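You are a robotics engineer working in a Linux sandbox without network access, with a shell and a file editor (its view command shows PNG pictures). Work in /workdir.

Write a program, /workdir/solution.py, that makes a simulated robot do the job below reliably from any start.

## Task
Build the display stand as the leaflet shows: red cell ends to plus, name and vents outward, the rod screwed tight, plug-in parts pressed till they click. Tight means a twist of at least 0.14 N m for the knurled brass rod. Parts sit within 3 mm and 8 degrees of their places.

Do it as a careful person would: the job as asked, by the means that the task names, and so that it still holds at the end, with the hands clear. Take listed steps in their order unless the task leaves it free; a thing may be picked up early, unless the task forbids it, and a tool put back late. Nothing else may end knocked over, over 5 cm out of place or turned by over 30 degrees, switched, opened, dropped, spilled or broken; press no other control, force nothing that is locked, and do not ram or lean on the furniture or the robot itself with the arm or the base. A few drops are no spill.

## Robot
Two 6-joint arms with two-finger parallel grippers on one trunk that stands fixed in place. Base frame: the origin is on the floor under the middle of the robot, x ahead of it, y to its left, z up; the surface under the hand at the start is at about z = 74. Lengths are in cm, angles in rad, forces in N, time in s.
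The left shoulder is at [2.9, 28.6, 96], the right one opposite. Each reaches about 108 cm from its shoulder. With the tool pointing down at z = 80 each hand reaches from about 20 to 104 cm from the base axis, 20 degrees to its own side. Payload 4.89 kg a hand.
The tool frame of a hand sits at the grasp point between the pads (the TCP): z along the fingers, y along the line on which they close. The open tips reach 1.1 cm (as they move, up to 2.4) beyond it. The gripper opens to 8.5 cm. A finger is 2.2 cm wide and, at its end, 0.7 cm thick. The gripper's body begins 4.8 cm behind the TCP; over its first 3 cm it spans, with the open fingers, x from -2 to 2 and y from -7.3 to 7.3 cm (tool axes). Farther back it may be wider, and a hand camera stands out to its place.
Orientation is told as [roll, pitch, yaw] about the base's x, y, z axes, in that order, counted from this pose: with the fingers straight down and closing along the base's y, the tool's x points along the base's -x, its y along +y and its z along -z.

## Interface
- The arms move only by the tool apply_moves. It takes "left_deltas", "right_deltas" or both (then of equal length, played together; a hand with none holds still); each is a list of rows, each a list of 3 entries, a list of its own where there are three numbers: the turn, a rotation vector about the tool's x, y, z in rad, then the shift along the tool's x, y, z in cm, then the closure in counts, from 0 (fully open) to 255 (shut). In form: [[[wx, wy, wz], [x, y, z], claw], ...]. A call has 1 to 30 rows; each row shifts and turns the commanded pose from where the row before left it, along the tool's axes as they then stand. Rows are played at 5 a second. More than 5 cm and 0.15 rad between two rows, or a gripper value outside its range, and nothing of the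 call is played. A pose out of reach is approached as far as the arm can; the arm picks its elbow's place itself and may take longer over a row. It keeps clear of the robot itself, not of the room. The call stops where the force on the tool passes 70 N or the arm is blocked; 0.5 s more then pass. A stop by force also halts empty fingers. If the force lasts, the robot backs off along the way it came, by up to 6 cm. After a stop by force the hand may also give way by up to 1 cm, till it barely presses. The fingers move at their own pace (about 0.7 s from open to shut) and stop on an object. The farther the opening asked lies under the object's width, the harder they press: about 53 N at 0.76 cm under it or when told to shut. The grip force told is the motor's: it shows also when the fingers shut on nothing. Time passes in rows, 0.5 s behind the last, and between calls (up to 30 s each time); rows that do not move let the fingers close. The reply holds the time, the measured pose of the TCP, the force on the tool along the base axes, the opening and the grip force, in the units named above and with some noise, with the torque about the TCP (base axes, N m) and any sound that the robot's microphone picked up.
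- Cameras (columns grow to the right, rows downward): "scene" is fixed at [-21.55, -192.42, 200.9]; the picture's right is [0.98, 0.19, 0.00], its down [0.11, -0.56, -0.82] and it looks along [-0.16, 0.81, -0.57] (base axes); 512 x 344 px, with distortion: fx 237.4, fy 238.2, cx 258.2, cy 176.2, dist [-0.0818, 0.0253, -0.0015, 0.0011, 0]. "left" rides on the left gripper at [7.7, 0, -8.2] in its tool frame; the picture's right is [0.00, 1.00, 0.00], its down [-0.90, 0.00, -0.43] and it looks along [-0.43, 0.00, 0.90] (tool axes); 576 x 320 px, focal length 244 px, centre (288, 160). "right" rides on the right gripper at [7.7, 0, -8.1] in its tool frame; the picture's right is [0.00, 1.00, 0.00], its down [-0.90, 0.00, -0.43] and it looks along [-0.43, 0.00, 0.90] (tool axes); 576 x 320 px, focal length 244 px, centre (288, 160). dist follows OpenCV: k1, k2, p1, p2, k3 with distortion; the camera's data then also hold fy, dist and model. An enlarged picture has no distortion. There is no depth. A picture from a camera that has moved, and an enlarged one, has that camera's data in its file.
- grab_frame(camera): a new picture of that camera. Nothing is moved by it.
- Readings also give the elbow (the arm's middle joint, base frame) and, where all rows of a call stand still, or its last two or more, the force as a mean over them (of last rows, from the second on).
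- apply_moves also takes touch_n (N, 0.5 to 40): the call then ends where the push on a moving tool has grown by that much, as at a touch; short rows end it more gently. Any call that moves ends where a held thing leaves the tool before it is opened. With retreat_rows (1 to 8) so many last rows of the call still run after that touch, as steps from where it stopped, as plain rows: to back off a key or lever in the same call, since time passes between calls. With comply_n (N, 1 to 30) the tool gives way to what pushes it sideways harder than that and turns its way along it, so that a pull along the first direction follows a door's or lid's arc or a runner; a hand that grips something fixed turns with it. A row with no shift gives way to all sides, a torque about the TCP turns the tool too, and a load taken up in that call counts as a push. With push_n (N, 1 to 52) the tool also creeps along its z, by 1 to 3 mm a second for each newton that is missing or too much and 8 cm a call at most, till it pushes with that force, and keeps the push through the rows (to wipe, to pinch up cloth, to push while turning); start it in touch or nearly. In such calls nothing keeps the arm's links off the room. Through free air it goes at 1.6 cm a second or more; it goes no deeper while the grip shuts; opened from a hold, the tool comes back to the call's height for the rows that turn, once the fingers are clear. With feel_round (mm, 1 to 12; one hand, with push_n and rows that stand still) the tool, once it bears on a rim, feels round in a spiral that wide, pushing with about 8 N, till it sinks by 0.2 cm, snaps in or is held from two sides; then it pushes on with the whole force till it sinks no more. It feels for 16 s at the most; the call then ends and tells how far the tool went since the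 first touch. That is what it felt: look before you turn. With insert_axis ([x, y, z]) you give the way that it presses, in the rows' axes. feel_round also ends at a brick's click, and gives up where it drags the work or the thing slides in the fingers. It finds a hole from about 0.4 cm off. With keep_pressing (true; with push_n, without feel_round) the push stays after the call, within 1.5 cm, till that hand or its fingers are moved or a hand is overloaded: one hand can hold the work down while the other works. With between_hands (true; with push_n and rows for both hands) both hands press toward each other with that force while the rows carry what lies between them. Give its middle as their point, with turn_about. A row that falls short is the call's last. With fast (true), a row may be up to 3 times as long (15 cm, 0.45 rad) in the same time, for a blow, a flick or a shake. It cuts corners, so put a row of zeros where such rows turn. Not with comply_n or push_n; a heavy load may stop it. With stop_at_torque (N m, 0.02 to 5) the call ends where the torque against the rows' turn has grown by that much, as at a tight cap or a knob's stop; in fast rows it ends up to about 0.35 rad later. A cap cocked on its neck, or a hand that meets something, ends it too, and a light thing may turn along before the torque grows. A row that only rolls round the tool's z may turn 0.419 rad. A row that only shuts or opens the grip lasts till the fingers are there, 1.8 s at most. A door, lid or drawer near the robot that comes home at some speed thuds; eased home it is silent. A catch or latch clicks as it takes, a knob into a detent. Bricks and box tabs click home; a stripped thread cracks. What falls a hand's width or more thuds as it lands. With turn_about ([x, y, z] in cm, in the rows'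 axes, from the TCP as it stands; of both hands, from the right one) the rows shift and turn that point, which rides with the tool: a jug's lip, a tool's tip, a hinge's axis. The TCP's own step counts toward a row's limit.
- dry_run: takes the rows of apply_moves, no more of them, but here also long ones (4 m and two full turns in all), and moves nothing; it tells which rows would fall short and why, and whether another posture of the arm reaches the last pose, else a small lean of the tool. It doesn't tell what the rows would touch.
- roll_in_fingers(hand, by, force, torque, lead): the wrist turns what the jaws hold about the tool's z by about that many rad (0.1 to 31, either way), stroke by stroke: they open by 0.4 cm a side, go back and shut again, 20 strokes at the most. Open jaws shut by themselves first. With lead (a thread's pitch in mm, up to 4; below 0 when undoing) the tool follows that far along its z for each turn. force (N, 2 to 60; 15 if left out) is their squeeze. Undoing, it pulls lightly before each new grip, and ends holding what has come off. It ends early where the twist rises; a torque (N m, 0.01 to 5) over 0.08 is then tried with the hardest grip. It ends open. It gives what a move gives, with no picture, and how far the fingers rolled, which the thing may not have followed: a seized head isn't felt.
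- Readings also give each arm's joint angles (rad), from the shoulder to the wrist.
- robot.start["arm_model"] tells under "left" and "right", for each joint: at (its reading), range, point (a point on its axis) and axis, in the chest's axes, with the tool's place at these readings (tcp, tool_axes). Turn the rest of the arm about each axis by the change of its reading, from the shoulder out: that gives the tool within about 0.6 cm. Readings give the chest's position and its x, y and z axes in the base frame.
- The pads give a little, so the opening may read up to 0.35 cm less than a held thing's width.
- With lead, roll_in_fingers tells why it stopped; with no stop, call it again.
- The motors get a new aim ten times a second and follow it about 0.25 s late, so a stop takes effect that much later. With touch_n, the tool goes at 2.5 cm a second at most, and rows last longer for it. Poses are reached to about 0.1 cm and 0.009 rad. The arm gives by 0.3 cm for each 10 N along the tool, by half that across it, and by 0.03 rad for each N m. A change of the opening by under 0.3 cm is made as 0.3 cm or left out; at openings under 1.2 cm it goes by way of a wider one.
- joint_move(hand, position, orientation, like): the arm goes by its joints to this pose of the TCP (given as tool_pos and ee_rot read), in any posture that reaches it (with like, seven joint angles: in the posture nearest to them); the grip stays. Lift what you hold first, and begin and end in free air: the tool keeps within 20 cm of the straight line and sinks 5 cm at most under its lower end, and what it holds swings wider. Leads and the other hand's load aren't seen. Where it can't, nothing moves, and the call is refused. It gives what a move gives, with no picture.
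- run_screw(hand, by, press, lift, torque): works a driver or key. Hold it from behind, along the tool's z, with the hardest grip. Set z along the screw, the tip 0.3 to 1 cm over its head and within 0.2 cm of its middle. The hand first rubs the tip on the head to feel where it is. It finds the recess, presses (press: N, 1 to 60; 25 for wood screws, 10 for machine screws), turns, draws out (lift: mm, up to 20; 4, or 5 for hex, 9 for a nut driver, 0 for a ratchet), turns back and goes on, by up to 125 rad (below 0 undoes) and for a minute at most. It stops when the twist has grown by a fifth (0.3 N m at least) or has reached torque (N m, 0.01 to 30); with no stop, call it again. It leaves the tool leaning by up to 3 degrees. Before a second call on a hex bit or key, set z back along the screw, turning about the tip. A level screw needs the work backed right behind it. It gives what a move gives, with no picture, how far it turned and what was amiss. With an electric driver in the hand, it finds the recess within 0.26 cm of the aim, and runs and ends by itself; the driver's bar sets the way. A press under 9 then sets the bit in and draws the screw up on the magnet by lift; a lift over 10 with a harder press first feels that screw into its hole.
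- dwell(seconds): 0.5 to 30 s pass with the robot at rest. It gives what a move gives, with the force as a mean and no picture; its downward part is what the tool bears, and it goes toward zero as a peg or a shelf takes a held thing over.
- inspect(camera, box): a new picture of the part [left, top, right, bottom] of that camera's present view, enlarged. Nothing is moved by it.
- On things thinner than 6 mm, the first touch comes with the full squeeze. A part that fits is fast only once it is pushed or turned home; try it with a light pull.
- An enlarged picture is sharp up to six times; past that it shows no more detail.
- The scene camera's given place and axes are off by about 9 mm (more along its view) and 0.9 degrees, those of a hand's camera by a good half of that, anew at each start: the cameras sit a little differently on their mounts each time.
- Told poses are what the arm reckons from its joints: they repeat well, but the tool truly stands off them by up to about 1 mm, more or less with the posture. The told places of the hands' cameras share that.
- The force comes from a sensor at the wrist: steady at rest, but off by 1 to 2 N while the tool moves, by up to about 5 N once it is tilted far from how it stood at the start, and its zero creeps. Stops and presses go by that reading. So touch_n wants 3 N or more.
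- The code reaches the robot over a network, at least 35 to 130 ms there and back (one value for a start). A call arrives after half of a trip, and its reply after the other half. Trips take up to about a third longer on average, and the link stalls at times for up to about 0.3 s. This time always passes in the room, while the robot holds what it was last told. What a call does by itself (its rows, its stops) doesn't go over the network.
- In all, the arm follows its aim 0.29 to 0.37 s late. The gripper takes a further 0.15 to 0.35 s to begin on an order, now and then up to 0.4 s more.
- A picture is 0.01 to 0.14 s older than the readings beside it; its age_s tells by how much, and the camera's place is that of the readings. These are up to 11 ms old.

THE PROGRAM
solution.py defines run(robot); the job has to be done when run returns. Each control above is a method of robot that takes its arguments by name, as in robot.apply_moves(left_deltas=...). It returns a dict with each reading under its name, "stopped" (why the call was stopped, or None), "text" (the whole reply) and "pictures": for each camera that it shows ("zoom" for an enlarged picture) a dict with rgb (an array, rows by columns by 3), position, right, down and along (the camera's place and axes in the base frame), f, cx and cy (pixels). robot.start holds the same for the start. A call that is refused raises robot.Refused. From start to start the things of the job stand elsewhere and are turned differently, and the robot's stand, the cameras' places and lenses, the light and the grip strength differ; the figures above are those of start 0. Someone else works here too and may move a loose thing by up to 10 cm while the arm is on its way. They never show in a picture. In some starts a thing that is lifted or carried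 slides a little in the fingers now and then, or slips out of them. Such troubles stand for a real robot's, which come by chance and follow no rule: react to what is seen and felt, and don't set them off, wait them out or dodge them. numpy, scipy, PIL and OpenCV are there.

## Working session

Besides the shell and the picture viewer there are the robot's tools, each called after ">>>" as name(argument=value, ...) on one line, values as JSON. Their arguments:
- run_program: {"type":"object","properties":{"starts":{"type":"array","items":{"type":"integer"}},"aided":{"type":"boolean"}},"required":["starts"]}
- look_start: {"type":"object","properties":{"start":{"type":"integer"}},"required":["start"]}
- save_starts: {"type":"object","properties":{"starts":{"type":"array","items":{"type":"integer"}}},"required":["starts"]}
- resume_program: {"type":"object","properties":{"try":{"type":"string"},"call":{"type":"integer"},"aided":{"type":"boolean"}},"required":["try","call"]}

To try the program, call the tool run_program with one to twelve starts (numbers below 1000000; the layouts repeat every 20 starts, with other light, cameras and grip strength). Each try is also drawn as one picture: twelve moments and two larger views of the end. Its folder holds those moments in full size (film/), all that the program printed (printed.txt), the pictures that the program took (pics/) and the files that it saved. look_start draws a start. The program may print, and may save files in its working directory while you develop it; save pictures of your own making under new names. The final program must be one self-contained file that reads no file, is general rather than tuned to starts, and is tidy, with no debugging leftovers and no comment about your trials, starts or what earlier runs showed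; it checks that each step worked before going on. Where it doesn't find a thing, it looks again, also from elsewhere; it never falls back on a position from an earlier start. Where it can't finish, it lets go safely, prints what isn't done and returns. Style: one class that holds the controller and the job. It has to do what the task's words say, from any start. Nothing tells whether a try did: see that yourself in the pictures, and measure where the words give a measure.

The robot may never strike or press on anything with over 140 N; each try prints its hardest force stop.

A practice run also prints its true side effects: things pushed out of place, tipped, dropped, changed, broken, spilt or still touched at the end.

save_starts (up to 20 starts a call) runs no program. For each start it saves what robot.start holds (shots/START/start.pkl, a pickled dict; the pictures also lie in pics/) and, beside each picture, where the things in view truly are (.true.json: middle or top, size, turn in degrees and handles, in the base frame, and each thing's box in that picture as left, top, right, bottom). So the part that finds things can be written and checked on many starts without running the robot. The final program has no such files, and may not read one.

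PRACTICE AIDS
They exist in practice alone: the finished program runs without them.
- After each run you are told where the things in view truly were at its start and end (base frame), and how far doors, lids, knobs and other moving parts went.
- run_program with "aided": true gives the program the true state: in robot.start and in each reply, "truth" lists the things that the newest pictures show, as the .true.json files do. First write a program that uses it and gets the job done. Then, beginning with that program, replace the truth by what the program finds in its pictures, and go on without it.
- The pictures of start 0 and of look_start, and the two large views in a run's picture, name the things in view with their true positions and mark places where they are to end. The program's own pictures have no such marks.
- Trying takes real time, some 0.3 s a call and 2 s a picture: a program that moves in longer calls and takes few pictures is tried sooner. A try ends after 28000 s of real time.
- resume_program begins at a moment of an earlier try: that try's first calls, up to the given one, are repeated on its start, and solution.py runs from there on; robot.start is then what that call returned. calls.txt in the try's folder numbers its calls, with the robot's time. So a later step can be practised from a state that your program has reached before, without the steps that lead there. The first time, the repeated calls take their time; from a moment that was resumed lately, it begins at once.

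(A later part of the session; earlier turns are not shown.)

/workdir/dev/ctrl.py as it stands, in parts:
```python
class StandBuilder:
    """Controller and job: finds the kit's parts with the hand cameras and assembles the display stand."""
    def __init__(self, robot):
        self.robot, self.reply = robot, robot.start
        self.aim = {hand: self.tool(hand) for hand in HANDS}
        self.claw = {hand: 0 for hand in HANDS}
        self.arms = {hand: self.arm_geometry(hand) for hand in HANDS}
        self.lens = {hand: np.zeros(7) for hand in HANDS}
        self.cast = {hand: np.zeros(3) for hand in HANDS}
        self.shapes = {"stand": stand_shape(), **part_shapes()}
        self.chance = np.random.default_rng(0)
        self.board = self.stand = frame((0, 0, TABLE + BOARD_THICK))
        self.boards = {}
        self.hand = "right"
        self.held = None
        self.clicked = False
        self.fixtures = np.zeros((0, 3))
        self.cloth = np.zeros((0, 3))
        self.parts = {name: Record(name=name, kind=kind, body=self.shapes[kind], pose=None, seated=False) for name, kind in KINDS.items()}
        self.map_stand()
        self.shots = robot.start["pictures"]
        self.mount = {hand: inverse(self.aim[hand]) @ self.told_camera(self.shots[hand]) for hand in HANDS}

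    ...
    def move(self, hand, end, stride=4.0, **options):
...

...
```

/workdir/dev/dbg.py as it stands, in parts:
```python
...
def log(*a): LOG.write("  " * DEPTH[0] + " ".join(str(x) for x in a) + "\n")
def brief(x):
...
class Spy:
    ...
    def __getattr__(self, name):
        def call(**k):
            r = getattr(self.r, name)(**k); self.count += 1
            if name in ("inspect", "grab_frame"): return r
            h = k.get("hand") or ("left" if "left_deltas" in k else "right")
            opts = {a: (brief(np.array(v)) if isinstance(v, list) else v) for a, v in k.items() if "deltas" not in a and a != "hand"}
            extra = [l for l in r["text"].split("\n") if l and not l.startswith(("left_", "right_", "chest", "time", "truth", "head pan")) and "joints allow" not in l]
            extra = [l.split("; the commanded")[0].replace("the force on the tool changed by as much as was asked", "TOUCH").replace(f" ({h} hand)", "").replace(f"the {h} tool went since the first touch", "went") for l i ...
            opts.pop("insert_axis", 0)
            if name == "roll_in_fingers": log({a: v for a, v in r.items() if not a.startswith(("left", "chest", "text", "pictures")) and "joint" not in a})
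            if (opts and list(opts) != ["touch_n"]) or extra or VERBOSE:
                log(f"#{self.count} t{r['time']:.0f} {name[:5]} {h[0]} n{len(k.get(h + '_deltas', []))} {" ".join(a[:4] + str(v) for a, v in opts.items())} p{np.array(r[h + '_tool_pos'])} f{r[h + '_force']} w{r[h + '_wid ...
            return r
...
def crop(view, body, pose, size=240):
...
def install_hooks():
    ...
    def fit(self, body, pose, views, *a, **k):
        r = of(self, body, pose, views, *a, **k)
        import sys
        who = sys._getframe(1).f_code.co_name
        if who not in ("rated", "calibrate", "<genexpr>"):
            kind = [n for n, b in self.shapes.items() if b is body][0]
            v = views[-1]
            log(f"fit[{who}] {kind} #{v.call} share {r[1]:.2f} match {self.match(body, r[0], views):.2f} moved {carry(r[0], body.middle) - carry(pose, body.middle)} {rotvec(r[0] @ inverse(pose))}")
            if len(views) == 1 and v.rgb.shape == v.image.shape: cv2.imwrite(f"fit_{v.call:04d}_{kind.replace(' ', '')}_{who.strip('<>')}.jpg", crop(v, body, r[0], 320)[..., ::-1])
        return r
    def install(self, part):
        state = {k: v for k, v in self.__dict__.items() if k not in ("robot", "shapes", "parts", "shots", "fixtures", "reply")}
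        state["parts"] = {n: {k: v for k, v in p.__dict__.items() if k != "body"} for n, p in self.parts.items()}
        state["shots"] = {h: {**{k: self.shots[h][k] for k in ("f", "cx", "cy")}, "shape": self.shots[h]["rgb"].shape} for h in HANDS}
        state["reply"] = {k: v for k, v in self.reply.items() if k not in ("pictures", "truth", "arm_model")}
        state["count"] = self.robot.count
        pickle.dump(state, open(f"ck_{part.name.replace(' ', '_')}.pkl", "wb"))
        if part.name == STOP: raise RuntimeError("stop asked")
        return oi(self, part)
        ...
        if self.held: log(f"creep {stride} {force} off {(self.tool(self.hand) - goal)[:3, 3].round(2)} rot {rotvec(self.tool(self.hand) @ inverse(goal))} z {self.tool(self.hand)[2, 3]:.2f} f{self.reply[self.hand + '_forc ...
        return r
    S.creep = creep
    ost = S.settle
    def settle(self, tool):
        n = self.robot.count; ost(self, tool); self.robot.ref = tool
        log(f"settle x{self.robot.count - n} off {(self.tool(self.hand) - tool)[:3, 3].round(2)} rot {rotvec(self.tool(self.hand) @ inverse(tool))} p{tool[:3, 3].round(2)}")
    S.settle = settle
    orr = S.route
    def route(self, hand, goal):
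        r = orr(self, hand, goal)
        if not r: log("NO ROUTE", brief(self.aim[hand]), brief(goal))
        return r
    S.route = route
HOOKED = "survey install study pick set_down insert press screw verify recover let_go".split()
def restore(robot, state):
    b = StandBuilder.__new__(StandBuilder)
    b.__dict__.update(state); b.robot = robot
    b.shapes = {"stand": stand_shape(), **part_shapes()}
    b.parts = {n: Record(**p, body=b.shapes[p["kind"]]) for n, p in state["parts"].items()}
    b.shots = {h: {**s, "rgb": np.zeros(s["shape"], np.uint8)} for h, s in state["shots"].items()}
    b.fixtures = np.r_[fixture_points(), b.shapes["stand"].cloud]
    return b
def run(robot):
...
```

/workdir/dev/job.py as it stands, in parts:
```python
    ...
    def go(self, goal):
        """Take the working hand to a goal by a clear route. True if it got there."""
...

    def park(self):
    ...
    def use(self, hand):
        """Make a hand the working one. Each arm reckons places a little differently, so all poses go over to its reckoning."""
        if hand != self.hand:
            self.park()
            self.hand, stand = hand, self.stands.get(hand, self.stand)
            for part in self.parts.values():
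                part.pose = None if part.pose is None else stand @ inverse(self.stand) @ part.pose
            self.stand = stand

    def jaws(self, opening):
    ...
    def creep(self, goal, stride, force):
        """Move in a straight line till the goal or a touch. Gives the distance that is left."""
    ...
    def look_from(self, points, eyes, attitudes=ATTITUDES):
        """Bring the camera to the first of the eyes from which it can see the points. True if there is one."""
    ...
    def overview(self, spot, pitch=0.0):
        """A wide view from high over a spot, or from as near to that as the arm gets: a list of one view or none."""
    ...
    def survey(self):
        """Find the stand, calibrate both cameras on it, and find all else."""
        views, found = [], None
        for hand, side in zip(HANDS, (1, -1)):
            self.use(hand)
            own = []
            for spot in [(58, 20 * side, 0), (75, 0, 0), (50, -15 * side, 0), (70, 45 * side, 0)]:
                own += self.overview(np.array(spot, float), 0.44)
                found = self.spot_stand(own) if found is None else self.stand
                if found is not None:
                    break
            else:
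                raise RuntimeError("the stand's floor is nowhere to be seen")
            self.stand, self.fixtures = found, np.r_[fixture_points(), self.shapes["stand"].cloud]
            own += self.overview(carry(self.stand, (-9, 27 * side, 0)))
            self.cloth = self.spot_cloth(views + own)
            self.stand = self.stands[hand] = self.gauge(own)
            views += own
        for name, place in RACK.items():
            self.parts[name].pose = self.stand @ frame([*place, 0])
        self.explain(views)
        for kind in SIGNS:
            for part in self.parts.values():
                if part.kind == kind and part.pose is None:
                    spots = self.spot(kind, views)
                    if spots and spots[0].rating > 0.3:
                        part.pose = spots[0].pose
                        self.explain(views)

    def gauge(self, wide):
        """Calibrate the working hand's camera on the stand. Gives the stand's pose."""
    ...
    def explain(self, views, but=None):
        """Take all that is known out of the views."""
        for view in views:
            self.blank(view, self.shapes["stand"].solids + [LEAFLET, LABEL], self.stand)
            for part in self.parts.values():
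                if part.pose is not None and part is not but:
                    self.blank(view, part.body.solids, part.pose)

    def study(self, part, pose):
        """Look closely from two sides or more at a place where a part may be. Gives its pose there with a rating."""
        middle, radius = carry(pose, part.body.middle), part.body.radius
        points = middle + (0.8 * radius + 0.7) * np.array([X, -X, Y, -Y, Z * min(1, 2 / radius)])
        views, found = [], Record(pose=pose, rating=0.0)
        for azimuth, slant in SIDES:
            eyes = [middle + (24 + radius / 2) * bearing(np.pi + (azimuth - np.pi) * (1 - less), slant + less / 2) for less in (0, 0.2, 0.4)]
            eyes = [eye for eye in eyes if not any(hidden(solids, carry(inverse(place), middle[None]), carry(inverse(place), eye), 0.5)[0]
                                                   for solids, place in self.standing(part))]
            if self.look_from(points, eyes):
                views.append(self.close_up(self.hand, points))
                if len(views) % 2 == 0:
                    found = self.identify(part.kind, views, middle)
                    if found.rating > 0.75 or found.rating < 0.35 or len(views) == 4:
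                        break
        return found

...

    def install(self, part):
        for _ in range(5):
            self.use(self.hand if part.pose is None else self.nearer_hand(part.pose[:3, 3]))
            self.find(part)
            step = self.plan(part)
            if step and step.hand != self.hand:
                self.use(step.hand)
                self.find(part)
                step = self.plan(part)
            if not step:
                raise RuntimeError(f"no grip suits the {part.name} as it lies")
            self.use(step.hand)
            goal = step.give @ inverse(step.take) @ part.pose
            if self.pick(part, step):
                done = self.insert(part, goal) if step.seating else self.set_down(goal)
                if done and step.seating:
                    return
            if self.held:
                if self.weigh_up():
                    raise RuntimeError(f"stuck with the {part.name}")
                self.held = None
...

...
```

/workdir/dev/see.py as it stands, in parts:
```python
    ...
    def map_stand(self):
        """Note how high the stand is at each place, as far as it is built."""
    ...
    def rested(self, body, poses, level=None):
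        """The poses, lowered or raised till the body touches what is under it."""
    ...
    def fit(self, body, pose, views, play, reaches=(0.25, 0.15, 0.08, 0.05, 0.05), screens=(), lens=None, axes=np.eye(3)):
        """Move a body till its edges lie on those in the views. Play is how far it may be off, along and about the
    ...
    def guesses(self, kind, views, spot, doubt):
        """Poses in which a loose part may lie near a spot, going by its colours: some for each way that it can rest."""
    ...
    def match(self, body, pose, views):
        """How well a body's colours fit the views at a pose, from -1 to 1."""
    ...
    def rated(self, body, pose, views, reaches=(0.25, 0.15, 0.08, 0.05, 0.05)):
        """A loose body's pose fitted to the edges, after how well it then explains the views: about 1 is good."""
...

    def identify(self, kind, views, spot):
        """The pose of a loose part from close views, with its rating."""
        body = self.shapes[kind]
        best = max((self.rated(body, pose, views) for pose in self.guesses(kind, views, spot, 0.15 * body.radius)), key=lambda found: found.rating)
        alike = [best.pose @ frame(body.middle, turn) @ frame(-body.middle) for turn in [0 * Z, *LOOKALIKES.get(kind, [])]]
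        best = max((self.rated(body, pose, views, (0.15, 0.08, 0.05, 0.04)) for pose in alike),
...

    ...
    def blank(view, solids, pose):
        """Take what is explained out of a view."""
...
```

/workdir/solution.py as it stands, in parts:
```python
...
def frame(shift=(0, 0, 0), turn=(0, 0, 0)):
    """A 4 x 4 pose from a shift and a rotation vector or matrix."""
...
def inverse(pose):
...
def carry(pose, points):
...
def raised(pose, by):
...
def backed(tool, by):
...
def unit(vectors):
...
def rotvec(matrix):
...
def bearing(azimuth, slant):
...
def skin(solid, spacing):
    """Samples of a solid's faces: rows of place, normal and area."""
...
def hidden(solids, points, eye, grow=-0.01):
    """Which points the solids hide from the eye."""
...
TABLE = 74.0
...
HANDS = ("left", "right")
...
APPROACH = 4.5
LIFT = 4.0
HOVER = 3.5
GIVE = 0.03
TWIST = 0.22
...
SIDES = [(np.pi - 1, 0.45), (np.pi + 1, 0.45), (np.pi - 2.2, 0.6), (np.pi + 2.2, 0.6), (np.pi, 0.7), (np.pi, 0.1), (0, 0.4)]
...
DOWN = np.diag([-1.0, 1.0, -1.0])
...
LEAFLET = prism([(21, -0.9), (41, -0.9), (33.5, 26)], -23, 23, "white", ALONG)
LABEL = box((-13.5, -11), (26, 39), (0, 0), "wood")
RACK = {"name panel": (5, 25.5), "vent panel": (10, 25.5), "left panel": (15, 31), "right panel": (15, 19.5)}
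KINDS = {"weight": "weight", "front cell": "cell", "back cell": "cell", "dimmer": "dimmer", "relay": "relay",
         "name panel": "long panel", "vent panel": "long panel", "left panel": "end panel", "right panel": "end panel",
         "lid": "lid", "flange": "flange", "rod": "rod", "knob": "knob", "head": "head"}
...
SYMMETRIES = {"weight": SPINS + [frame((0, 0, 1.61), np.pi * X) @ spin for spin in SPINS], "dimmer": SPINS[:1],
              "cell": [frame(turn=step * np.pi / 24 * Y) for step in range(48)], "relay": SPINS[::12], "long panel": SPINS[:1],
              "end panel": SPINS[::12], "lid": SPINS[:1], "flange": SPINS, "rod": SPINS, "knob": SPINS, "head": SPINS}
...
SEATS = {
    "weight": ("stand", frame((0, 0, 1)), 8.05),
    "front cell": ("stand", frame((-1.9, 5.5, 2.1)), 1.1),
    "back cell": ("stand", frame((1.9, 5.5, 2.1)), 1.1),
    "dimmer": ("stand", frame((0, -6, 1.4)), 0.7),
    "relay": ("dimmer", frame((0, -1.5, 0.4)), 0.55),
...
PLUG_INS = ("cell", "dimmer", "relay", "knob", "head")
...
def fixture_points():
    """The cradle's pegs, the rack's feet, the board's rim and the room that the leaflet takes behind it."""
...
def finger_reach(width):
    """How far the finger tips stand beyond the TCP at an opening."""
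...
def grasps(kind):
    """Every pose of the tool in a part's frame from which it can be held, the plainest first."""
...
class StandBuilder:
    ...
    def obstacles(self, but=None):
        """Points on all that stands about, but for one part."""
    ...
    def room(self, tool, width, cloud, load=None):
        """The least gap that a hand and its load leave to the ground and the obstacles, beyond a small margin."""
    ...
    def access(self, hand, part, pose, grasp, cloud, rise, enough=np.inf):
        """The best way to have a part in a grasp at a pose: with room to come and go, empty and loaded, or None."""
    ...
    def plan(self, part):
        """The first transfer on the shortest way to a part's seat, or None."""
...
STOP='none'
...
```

```bash
cd /workdir/dev && python3 - <<'EOF'
def sub(f,a,b):
    s=open(f).read(); assert a in s,(f,a); open(f,'w').write(s.replace(a,b,1))
s=open('job.py').read()
head=s[:s.index('    def study(')]
open('job.py','w').write(head+'''    def study(self, part, pose, hints=()):
        """Look closely from two sides or more at a place where a part may be. Gives its pose there with a rating."""
        middle, radius = carry(pose, part.body.middle), part.body.radius
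        points = middle + (0.8 * radius + 0.7) * np.array([X, -X, Y, -Y, Z * min(1, 2 / radius)])
        views, found = [], Record(pose=pose, rating=0.0)
        for azimuth, slant in SIDES:
            eyes = [middle + (24 + radius / 2) * bearing(np.pi + (azimuth - np.pi) * (1 - less), slant + less / 2) for less in (0, 0.2, 0.4)]
            eyes = [eye for eye in eyes if self.shows(part.body, pose, eye)]
            if self.look_from(points, eyes):
                views.append(self.close_up(self.hand, points))
                if len(views) % 2 == 0:
                    found = self.identify(part.kind, views, middle, hints)
                    if found.rating > 0.75 or found.rating < 0.35 or len(views) == 4:
                        break
        return found

    def shows(self, body, pose, eye):
        """Whether the stand leaves most of a body open to an eye."""
        points = carry(pose, body.skin[(body.outward @ pose[:3, :3].T) @ (eye - pose[:3, 3]) > 0])
        covered = [hidden(solids, carry(inverse(place), points), carry(inverse(place), eye)) for solids, place in self.standing()]
        return np.any(covered, 0).mean() < 0.5

    def standing(self, but=None):
        """The solids of the stand and of the parts in it, with their poses."""
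        seated = [(part.body.solids, part.pose) for part in self.parts.values() if part.seated and part is not but]
        return [(self.shapes["stand"].solids, self.stand)] + seated

    def find(self, part):
        """Measure a loose part's pose; if it isn't where it was, look around for it."""
        best, last = Record(rating=0.0), self.stand[:3, 3]
        if part.pose is not None:
            last, hints = part.pose[:3, 3], [part.pose]
            likely = self.rested(part.body, part.pose[None].copy())[0]
            if np.linalg.norm((last - self.seat(part)[:3, 3])[:2]) < 1.5:
                hints += [raised(self.seat(part), by) for by in np.arange(0, SEATS[part.name][2] + 0.3, 0.3)]
                likely = raised(self.seat(part), SEATS[part.name][2] / 4)
            best = self.study(part, likely, hints)
        for spot in [last, last - 12 * X, *carry(self.board, [(-9, 27, 0), (-9, -27, 0), (-25, 0, 0)])]:
            if best.rating > 0.65:
                break
            self.use(self.nearer_hand(spot))
            views = self.overview(spot + 8 * X)
            self.explain(views, part)
            places = []
            for guess in self.spot(part.kind, views):
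                middle = carry(guess.pose, part.body.middle)
                if best.rating <= 0.65 and guess.rating > 0.3 and len(places) < 2 and all(np.linalg.norm(middle - other) > 3 for other in places):
                    places.append(middle)
                    best = max(best, self.study(part, guess.pose), key=lambda found: found.rating)
        if best.rating < 0.5:
            raise RuntimeError(f"the {part.name} is nowhere to be seen")
        part.pose = best.pose

    def nearer_hand(self, spot):
        aside = (spot - self.board[:3, 3])[1] * (1 if self.hand == "left" else -1)
        return self.hand if aside > -6 else HANDS[self.hand == "left"]

    def glance(self, part, play=(0.1, 0.1, 0.03, 0.002, 0.002, 0.02)):
        """Check from where the hand is that a part still lies there, and refine its pose. True if it does."""
        view = self.close_up(self.hand, carry(part.pose, part.body.corners), 12)
        pose, share = self.fit(part.body, part.pose, [view], play, (0.2, 0.12, 0.08, 0.05), self.standing(part))
        if share + 0.4 * self.match(part.body, pose, [view]) < 0.5:
            return False
        part.pose = pose
        return True

    def refit_host(self, part):
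        """Measure from where the hand is the pose of what is to carry a part. True if it was made out."""
        host = self.parts.get(SEATS[part.name][0])
        body, pose = (host.body, host.pose) if host else (self.shapes["stand"], self.stand)
        screens = self.standing(host)[host is None:]
        if self.held:
            screens.append((part.body.solids, self.tool(self.hand) @ self.held.grip))
        view = self.close_up(self.hand, carry(pose, body.corners))
        play = [0.1, 0.1, 0.05, 0.01, 0.01, 0.02] if host else [0.15, 0.15, 0.03, 1e-4, 1e-4, 0.01]
        found, share = self.fit(body, pose, [view], play, (0.35, 0.2, 0.12, 0.08, 0.05, 0.04), screens)
        if share > 0.5 and host:
            host.pose = found
        elif share > 0.5:
            self.shift(found @ inverse(self.stand), [part for part in self.parts.values() if part.seated])
        return share > 0.5

    def height_in_seat(self, part):
        """How far a part stands above its seat, or None if it isn't in line with it."""
        seat = self.seat(part)
        shift = carry(part.pose, part.body.middle) - carry(seat, part.body.middle)
        twist = min(np.linalg.norm(rotvec(inverse(seat) @ part.pose @ turn)) for turn in SYMMETRIES[part.kind])
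        return shift[2] if np.hypot(*shift[:2]) < 0.28 and twist < 0.18 else None

    def is_home(self, part):
        height = self.height_in_seat(part)
        return height is not None and height < 0.2 and (part.fast or part.kind not in (*PLUG_INS, "rod"))

    # ---- Handling

    def weigh_up(self):
        """Measure how the held part sits between the fingers, in which it may have slid."""
        held, tool = self.held, self.tool(self.hand)
        body, pose = held.part.body, tool @ held.grip
        view = self.close_up(self.hand, carry(pose, body.corners), 25)
        down = unit(tool[2, 1] * tool[:3, 1] - Z)
        axes = np.c_[np.cross(tool[:3, 1], down), tool[:3, 1], down]
        pads, fits = carry(tool, 1.5 * Z), []
        for slide, turn in [(0, 0), *product((0.1, 0.35, 0.6, 0.9), (0, -0.15, 0.15))]:
            start = frame(pads + slide * down, turn * tool[:3, 1]) @ frame(-pads) @ pose
            play = [0.06, 0.05, 0.2, 0.01, 0.1, 0.01] if slide else [0.04, 0.05, 0.04, 0.01, 0.003, 0.01]
            found, share = self.fit(body, start, [view], play, (0.2, 0.12, 0.08, 0.05, 0.04), axes=axes)
            fits.append((share + 0.3 * self.match(body, found, [view]) - 0.06 * (slide > 0), found))
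        held.grip = inverse(view.tool) @ max(fits, key=lambda pair: pair[0])[1]

    def close_in(self, part, tool, width):
        """Bring the open fingers to a pose at a part, checking on the way that it is still there. True if they got there."""
        planned, cloud = inverse(part.pose) @ tool, self.obstacles(part)
        spare = next((spare for spare in (2.0, 1.4) if self.room(tool, width + spare, cloud) > 0), 0.8)
        self.jaws(width and width + spare)
        if not self.go(backed(tool, APPROACH)) or not self.glance(part):
            return False
        tool = part.pose @ planned
        if self.creep(backed(tool, 0.8), 0.45, 8) < 0.3 and self.creep(tool, 0.15, 5) < 0.2 and self.glance(part):
            return True
        self.move(self.hand, backed(tool, APPROACH), 1.2)
        return False

    def pick(self, part, step):
        """Take a part as planned and lift it. True if the hand holds it."""
        hand, width, planned = self.hand, step.grasp.width, inverse(part.pose) @ step.take
        if not self.close_in(part, step.take, width):
            return False
        grip = inverse(self.tool(hand)) @ part.pose
        self.jaws(width - 1)
        if abs(self.width(hand) - width + 0.1) > 0.4:
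            self.jaws(width + 1.4)
            self.move(hand, backed(self.aim[hand], APPROACH), 1.2)
            return False
        self.held = Record(part=part, grip=frame(-Y * (grip @ planned)[1, 3]) @ grip, width=width)
        height = self.height_in_seat(part)
        lift = LIFT + 1.5 * (part.name in RACK) if height is None else SEATS[part.name][2] - height + 2
        part.fast, part.presses = False, 0
        self.move(hand, raised(self.aim[hand], lift), 1.2)
        self.weigh_up()
        return True

    def release(self):
        held, self.held = self.held, None
        held.part.pose = self.tool(self.hand) @ held.grip
        self.jaws(held.width + 0.8)
        self.move(self.hand, backed(self.aim[self.hand], APPROACH), 1.2)

    def set_down(self, goal):
        """Put the held part on the ground at a pose, if there is a way there."""
        if self.go(raised(goal @ inverse(self.held.grip), LIFT)):
            self.weigh_up()
            tool = goal @ inverse(self.held.grip)
            if self.creep(raised(tool, 0.5), 0.45, 6) < 0.3:
                self.creep(raised(tool, -0.3), 0.08, 3)
            self.release()

    def let_go(self):
        """Put the held part back where it was, or else lower it onto whatever is under it."""
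        self.set_down(self.held.part.pose)
        if self.held:
            lowest = carry(self.tool(self.hand) @ self.held.grip, self.held.part.body.corners)[:, 2].min()
            self.creep(raised(self.aim[self.hand], TABLE - lowest), 0.3, 4)
            self.release()

    def settle(self, tool):
        """Come down to a pose, if need be several times, till the held part stands truly over its place."""
        corners = carry(self.held.grip, self.held.part.body.corners)
        self.move(self.hand, tool, 1.0)
        for _ in range(4):
            if np.abs(carry(self.tool(self.hand), corners) - carry(tool, corners))[:, :2].max() > 0.045:
                self.play(self.hand, [raised(tool, 0.4), raised(tool, 0.2), tool, tool])

    def push(self, force, rows=8, **options):
        """Push straight down with a force. True once something has clicked."""
        hand = self.hand
        self.play(hand, [self.aim[hand]] * rows, push_n=force, insert_axis=(-Z @ self.aim[hand][:3, :3]).tolist(), **options)
        self.aim[hand] = raised(self.tool(hand), -GIVE * max(0, self.reply[hand + "_force"][2]))
        return self.clicked

    def ease(self):
        self.move(self.hand, self.tool(self.hand))

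    def height_over(self, tool):
        return (self.tool(self.hand) - tool)[2, 3]

    def slide_home(self, tool):
        """Lower the held part along its guides, giving way to them."""
        stalls = 0
        while self.height_over(tool) > 0.25 and stalls < 4:
            before = self.height_over(tool)
            self.push(6 + 2 * stalls, int(min(30, 6 + 7 * before)), comply_n=1)
            if before - self.height_over(tool) < 0.1:
                stalls += 1
                if stalls == 2:
                    self.push(10, feel_round=2)
        self.ease()

    def plug_in(self, tool):
        """Press the held part down, harder and harder, till it clicks. True if it did."""
        self.clicked = False
        if not self.push(4, comply_n=1) and not any(self.push(force) for force in (20, 35, 50)):
            self.ease()
            if self.height_over(tool) > 0.2:
                self.push(50, feel_round=2.5)
        self.ease()
        return self.clicked

    def screw(self):
        """Turn the rod between the fingers till it is tight. True if it is."""
        for _ in range(4):
            self.reply = self.robot.roll_in_fingers(hand=self.hand, by=20, force=30, torque=TWIST, lead=1.25)
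            self.aim[self.hand] = self.tool(self.hand)
            if self.reply["stopped"]:
                break
        return "torque asked" in str(self.reply["stopped"])

    def insert(self, part, goal):
        """Bring the held part over its seat, if there is a way there, and put it in."""
        variant, entry = inverse(self.seat(part)) @ goal, SEATS[part.name][2]
        if not self.go(raised(goal @ inverse(self.held.grip), entry + HOVER)):
            return
        self.weigh_up()
        self.refit_host(part)
        tool = self.seat(part) @ variant @ inverse(self.held.grip)
        self.settle(raised(tool, entry + 0.35))
        if part.kind in PLUG_INS:
            part.fast = self.plug_in(tool)
        elif part.kind == "rod":
            self.push(4, 12, comply_n=1)
            self.ease()
            part.fast = self.screw()
        else:
            self.slide_home(tool)
        self.release()
        released, part.pose = part.pose, self.seat(part) @ variant
        if not self.glance(part, (0.06, 0.06, 0.2, 0.02, 0.02, 0.02)):
            part.pose = raised(released, 0.3)

    def fasten(self, part):
        """Go back to a part that stands in its seat, and screw it tight or press it home with the finger tips."""
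        top = part.body.corners[part.body.corners[:, 2] > part.body.corners[:, 2].max() - 0.02].mean(0)
        tips = Record(pose=frame(top + (finger_reach(0) + 0.3) * Z, DOWN), width=0)
        grasp = grasps("rod")[0] if part.kind == "rod" else tips
        part.presses += 1
        part.pose = raised(self.seat(part), self.height_in_seat(part))
        way = self.access(self.hand, part, part.pose, grasp, self.obstacles(part), 1.5)
        if way and self.close_in(part, way.tool, grasp.width):
            if part.kind == "rod":
                part.fast = self.screw()
            else:
                self.clicked = False
                part.fast = self.push(5) or any(self.push(force) for force in (25, 40, 52)) or self.reply[self.hand + "_force"][2] > 45
                self.ease()
            self.jaws(grasp.width and grasp.width + 0.8)
            self.move(self.hand, backed(self.aim[self.hand], APPROACH), 1.2)

    # ---- The job

    def advance(self, part):
        """Look where a part is, and take the next step with it."""
        self.use(self.hand if part.pose is None else self.nearer_hand(part.pose[:3, 3]))
        self.find(part)
        if self.is_home(part):
            return
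        if self.height_in_seat(part) is not None and part.kind in (*PLUG_INS, "rod") and part.presses < 2:
            return self.fasten(part)
        step = self.plan(part)
        if step and step.hand != self.hand:
            self.use(step.hand)
            self.find(part)
            step = self.plan(part)
        if not step:
            raise RuntimeError(f"no grip suits the {part.name} as it lies")
        self.use(step.hand)
        if step.seating and part.kind == "lid" and self.go(raised(step.give, SEATS["lid"][2] + HOVER + 3)):
            self.refit_host(part)
            step = self.plan(part)
        goal = step.give @ inverse(step.take) @ part.pose
        if self.pick(part, step):
            (self.insert if step.seating else self.set_down)(part, goal) if step.seating else self.set_down(goal)
        if self.held:
            self.let_go()

    def install(self, part):
        for _ in range(12):
            try:
                self.advance(part)
            except InterruptedError as slip:
                print(f"Trouble: {slip}.")
                self.move(self.hand, raised(self.aim[self.hand], 5), 1.2)
                continue
            if self.is_home(part):
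                part.seated = True
                return self.map_stand()
        raise RuntimeError(f"the {part.name} does not go in")

    def work(self):
        try:
            if not self.boards:
                self.survey()
            for part in self.parts.values():
                if not part.seated:
                    self.install(part)
            self.park()
        except RuntimeError as trouble:
            print("Stopped:", trouble)


def run(robot):
    StandBuilder(robot).work()
''')
sub('job.py','''            (self.insert if step.seating else self.set_down)(part, goal) if step.seating else self.set_down(goal)
''','''            if step.seating:
                self.insert(part, goal)
            else:
                self.set_down(goal)
''')
sub('job.py','''            self.hand, stand = hand, self.stands.get(hand, self.stand)
            for part in self.parts.values():
                part.pose = None if part.pose is None else stand @ inverse(self.stand) @ part.pose
            self.stand = stand
''','''            board = self.boards.get(hand, self.board)
            self.shift(board @ inverse(self.board), [part for part in self.parts.values() if part.pose is not None])
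            self.hand, self.board = hand, board

    def shift(self, change, parts):
        self.stand = change @ self.stand
        for part in parts:
            part.pose = change @ part.pose
''')
sub('job.py','''            self.stand, self.fixtures = found, np.r_[fixture_points(), self.shapes["stand"].cloud]
''','''            self.board, self.stand, self.fixtures = found, found, fixture_points()
''')
sub('job.py','self.stand = self.stands[hand] = self.gauge(own)','self.board = self.stand = self.boards[hand] = self.gauge(own)')
sub('job.py','self.parts[name].pose = self.stand @ frame([*place, 0])','self.parts[name].pose = self.board @ frame([*place, 0])')
sub('job.py','''            self.blank(view, self.shapes["stand"].solids + [LEAFLET, LABEL], self.stand)
''','''            self.blank(view, self.shapes["stand"].solids, self.stand)
            self.blank(view, [LEAFLET, LABEL], self.board)
''')
sub('ctrl.py','pose=None, seated=False) for name, kind in KINDS.items()}','pose=None, seated=False, fast=False, presses=0)\n                      for name, kind in KINDS.items()}')
sub('see.py','''    def identify(self, kind, views, spot):
        """The pose of a loose part from close views, with its rating."""
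        body = self.shapes[kind]
        best = max((self.rated(body, pose, views) for pose in self.guesses(kind, views, spot, 0.15 * body.radius)), key=lambda found: found.rating)
''','''    def identify(self, kind, views, spot, hints=()):
        """The pose of a loose part from close views, with its rating. Hints are poses that it may have."""
        body = self.shapes[kind]
        poses = [*hints, *self.guesses(kind, views, spot, 0.15 * body.radius)]
        best = max((self.rated(body, pose, views) for pose in poses), key=lambda found: found.rating)
''')
# dev hooks
sub('dbg.py','    b.fixtures = np.r_[fixture_points(), b.shapes["stand"].cloud]\n','    b.fixtures = fixture_points(); b.map_stand()\n')
sub('dbg.py','("robot", "shapes", "parts", "shots", "fixtures", "reply")','("robot", "shapes", "parts", "shots", "fixtures", "reply", "relief")')
sub('dbg.py','HOOKED = "survey install study pick set_down insert press screw verify recover let_go".split()','HOOKED = "survey install study pick set_down insert fasten screw let_go".split()')
sub('dbg.py','''        if who not in ("rated", "calibrate", "<genexpr>"):''','''        if who not in ("rated", "calibrate", "<genexpr>", "weigh_up"):''')
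sub('dbg.py','''            if name in ("inspect", "grab_frame"): return r
''','''            self.truth = r.get("truth") or getattr(self, "truth", None) if name == "inspect" else self.__dict__.get("truth")
            if name in ("inspect", "grab_frame"): return r
'''.replace('getattr(self, "truth", None)','None'))
sub('dbg.py','''    orr = S.route
''','''    ow, ocu, ofind, oadv = S.weigh_up, S.close_up, S.find, S.advance
    def close_up(self, *a, **k):
        self.robot.last = ocu(self, *a, **k); return self.robot.last
    def true_off(self, part, pose):
        t = self.robot.__dict__.get("truth") or []
        if isinstance(t, dict): t = [x for v in t.values() for x in (v if isinstance(v, list) else [])]
        key = {"front cell": "cell", "back cell": "cell", "dimmer": "dimmer board", "left panel": "end panel", "right panel": "end panel", "rod": "brass rod"}.get(part.name, part.name)
        m = carry(pose, part.body.middle); c = [x for x in t if key in x["name"] and "centre" in x]
        if not c: return ""
        x = min(c, key=lambda x: np.linalg.norm(x["centre"] - m)); return f"true{(x['centre'] - m).round(2)} tilt{x.get('tilt')}"
    def weigh_up(self):
        g = self.held.grip; ow(self); v = self.robot.last; p = self.held.part; pose = v.tool @ self.held.grip
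        share = of(self, p.body, pose, [v], [1e-3] * 6, (0.04,))[1]
        log(f"weigh {p.kind} #{v.call} {share:.2f} {self.match(p.body, pose, [v]):.2f} moved {(carry(pose, p.body.middle) - carry(v.tool @ g, p.body.middle)).round(2)} {rotvec(self.held.grip @ inverse(g)).round(2)}", true_off(self, p, pose))
        cv2.imwrite(f"fit_{v.call:04d}_{p.kind.replace(' ', '')}_weigh.jpg", crop(v, p.body, pose, 320)[..., ::-1])
    def find(self, part):
        ofind(self, part); log("found", part.name, brief(part.pose), "height", brief(self.height_in_seat(part)), true_off(self, part, part.pose))
    def advance(self, part):
        save(self, f"{part.name}_{self.robot.count}")
        try: oadv(self, part)
        except InterruptedError as e: log("SLIP", part.name, brief(part.pose), "stand", self.stand[:3, 3].round(1)); raise
        log("after", part.name, "height", brief(self.height_in_seat(part)), "fast", part.fast, true_off(self, part, part.pose))
    S.weigh_up, S.close_up, S.find, S.advance = weigh_up, close_up, find, advance
    orr = S.route
''')
s=open('dbg.py').read()
a=s.index('    def install(self, part):'); b=s.index('        if part.name == STOP')
body=s[a:b].replace('def install(self, part):','def save(self, tag):').replace("{part.name.replace(' ', '_')}","{tag.replace(' ', '_')}")
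s=s[:a]+body+'    def install(self, part):\n        save(self, part.name)\n'+s[b:]
open('dbg.py','w').write(s)
EOF
python3 mk.py stop=none && python3 -c "
import ast;ast.parse(open('/workdir/solution.py').read())" && python3 -m pyflakes /workdir/solution.py 2>/dev/null | head; cat ../shots/0/pics/000_left.true.json 2>/dev/null | head -c 200
```

```text
{"time_s": 0.0, "things": [{"name": "ballast weight", "centre": [60.6, -4.8, 75.7], "size": [4.0, 4.0, 1.6], "yaw": -97.0, "tilt": 0, "foot_top_z": [74.9, 76.5], "box": [151, 126, 177, 149]}, {"name":
```

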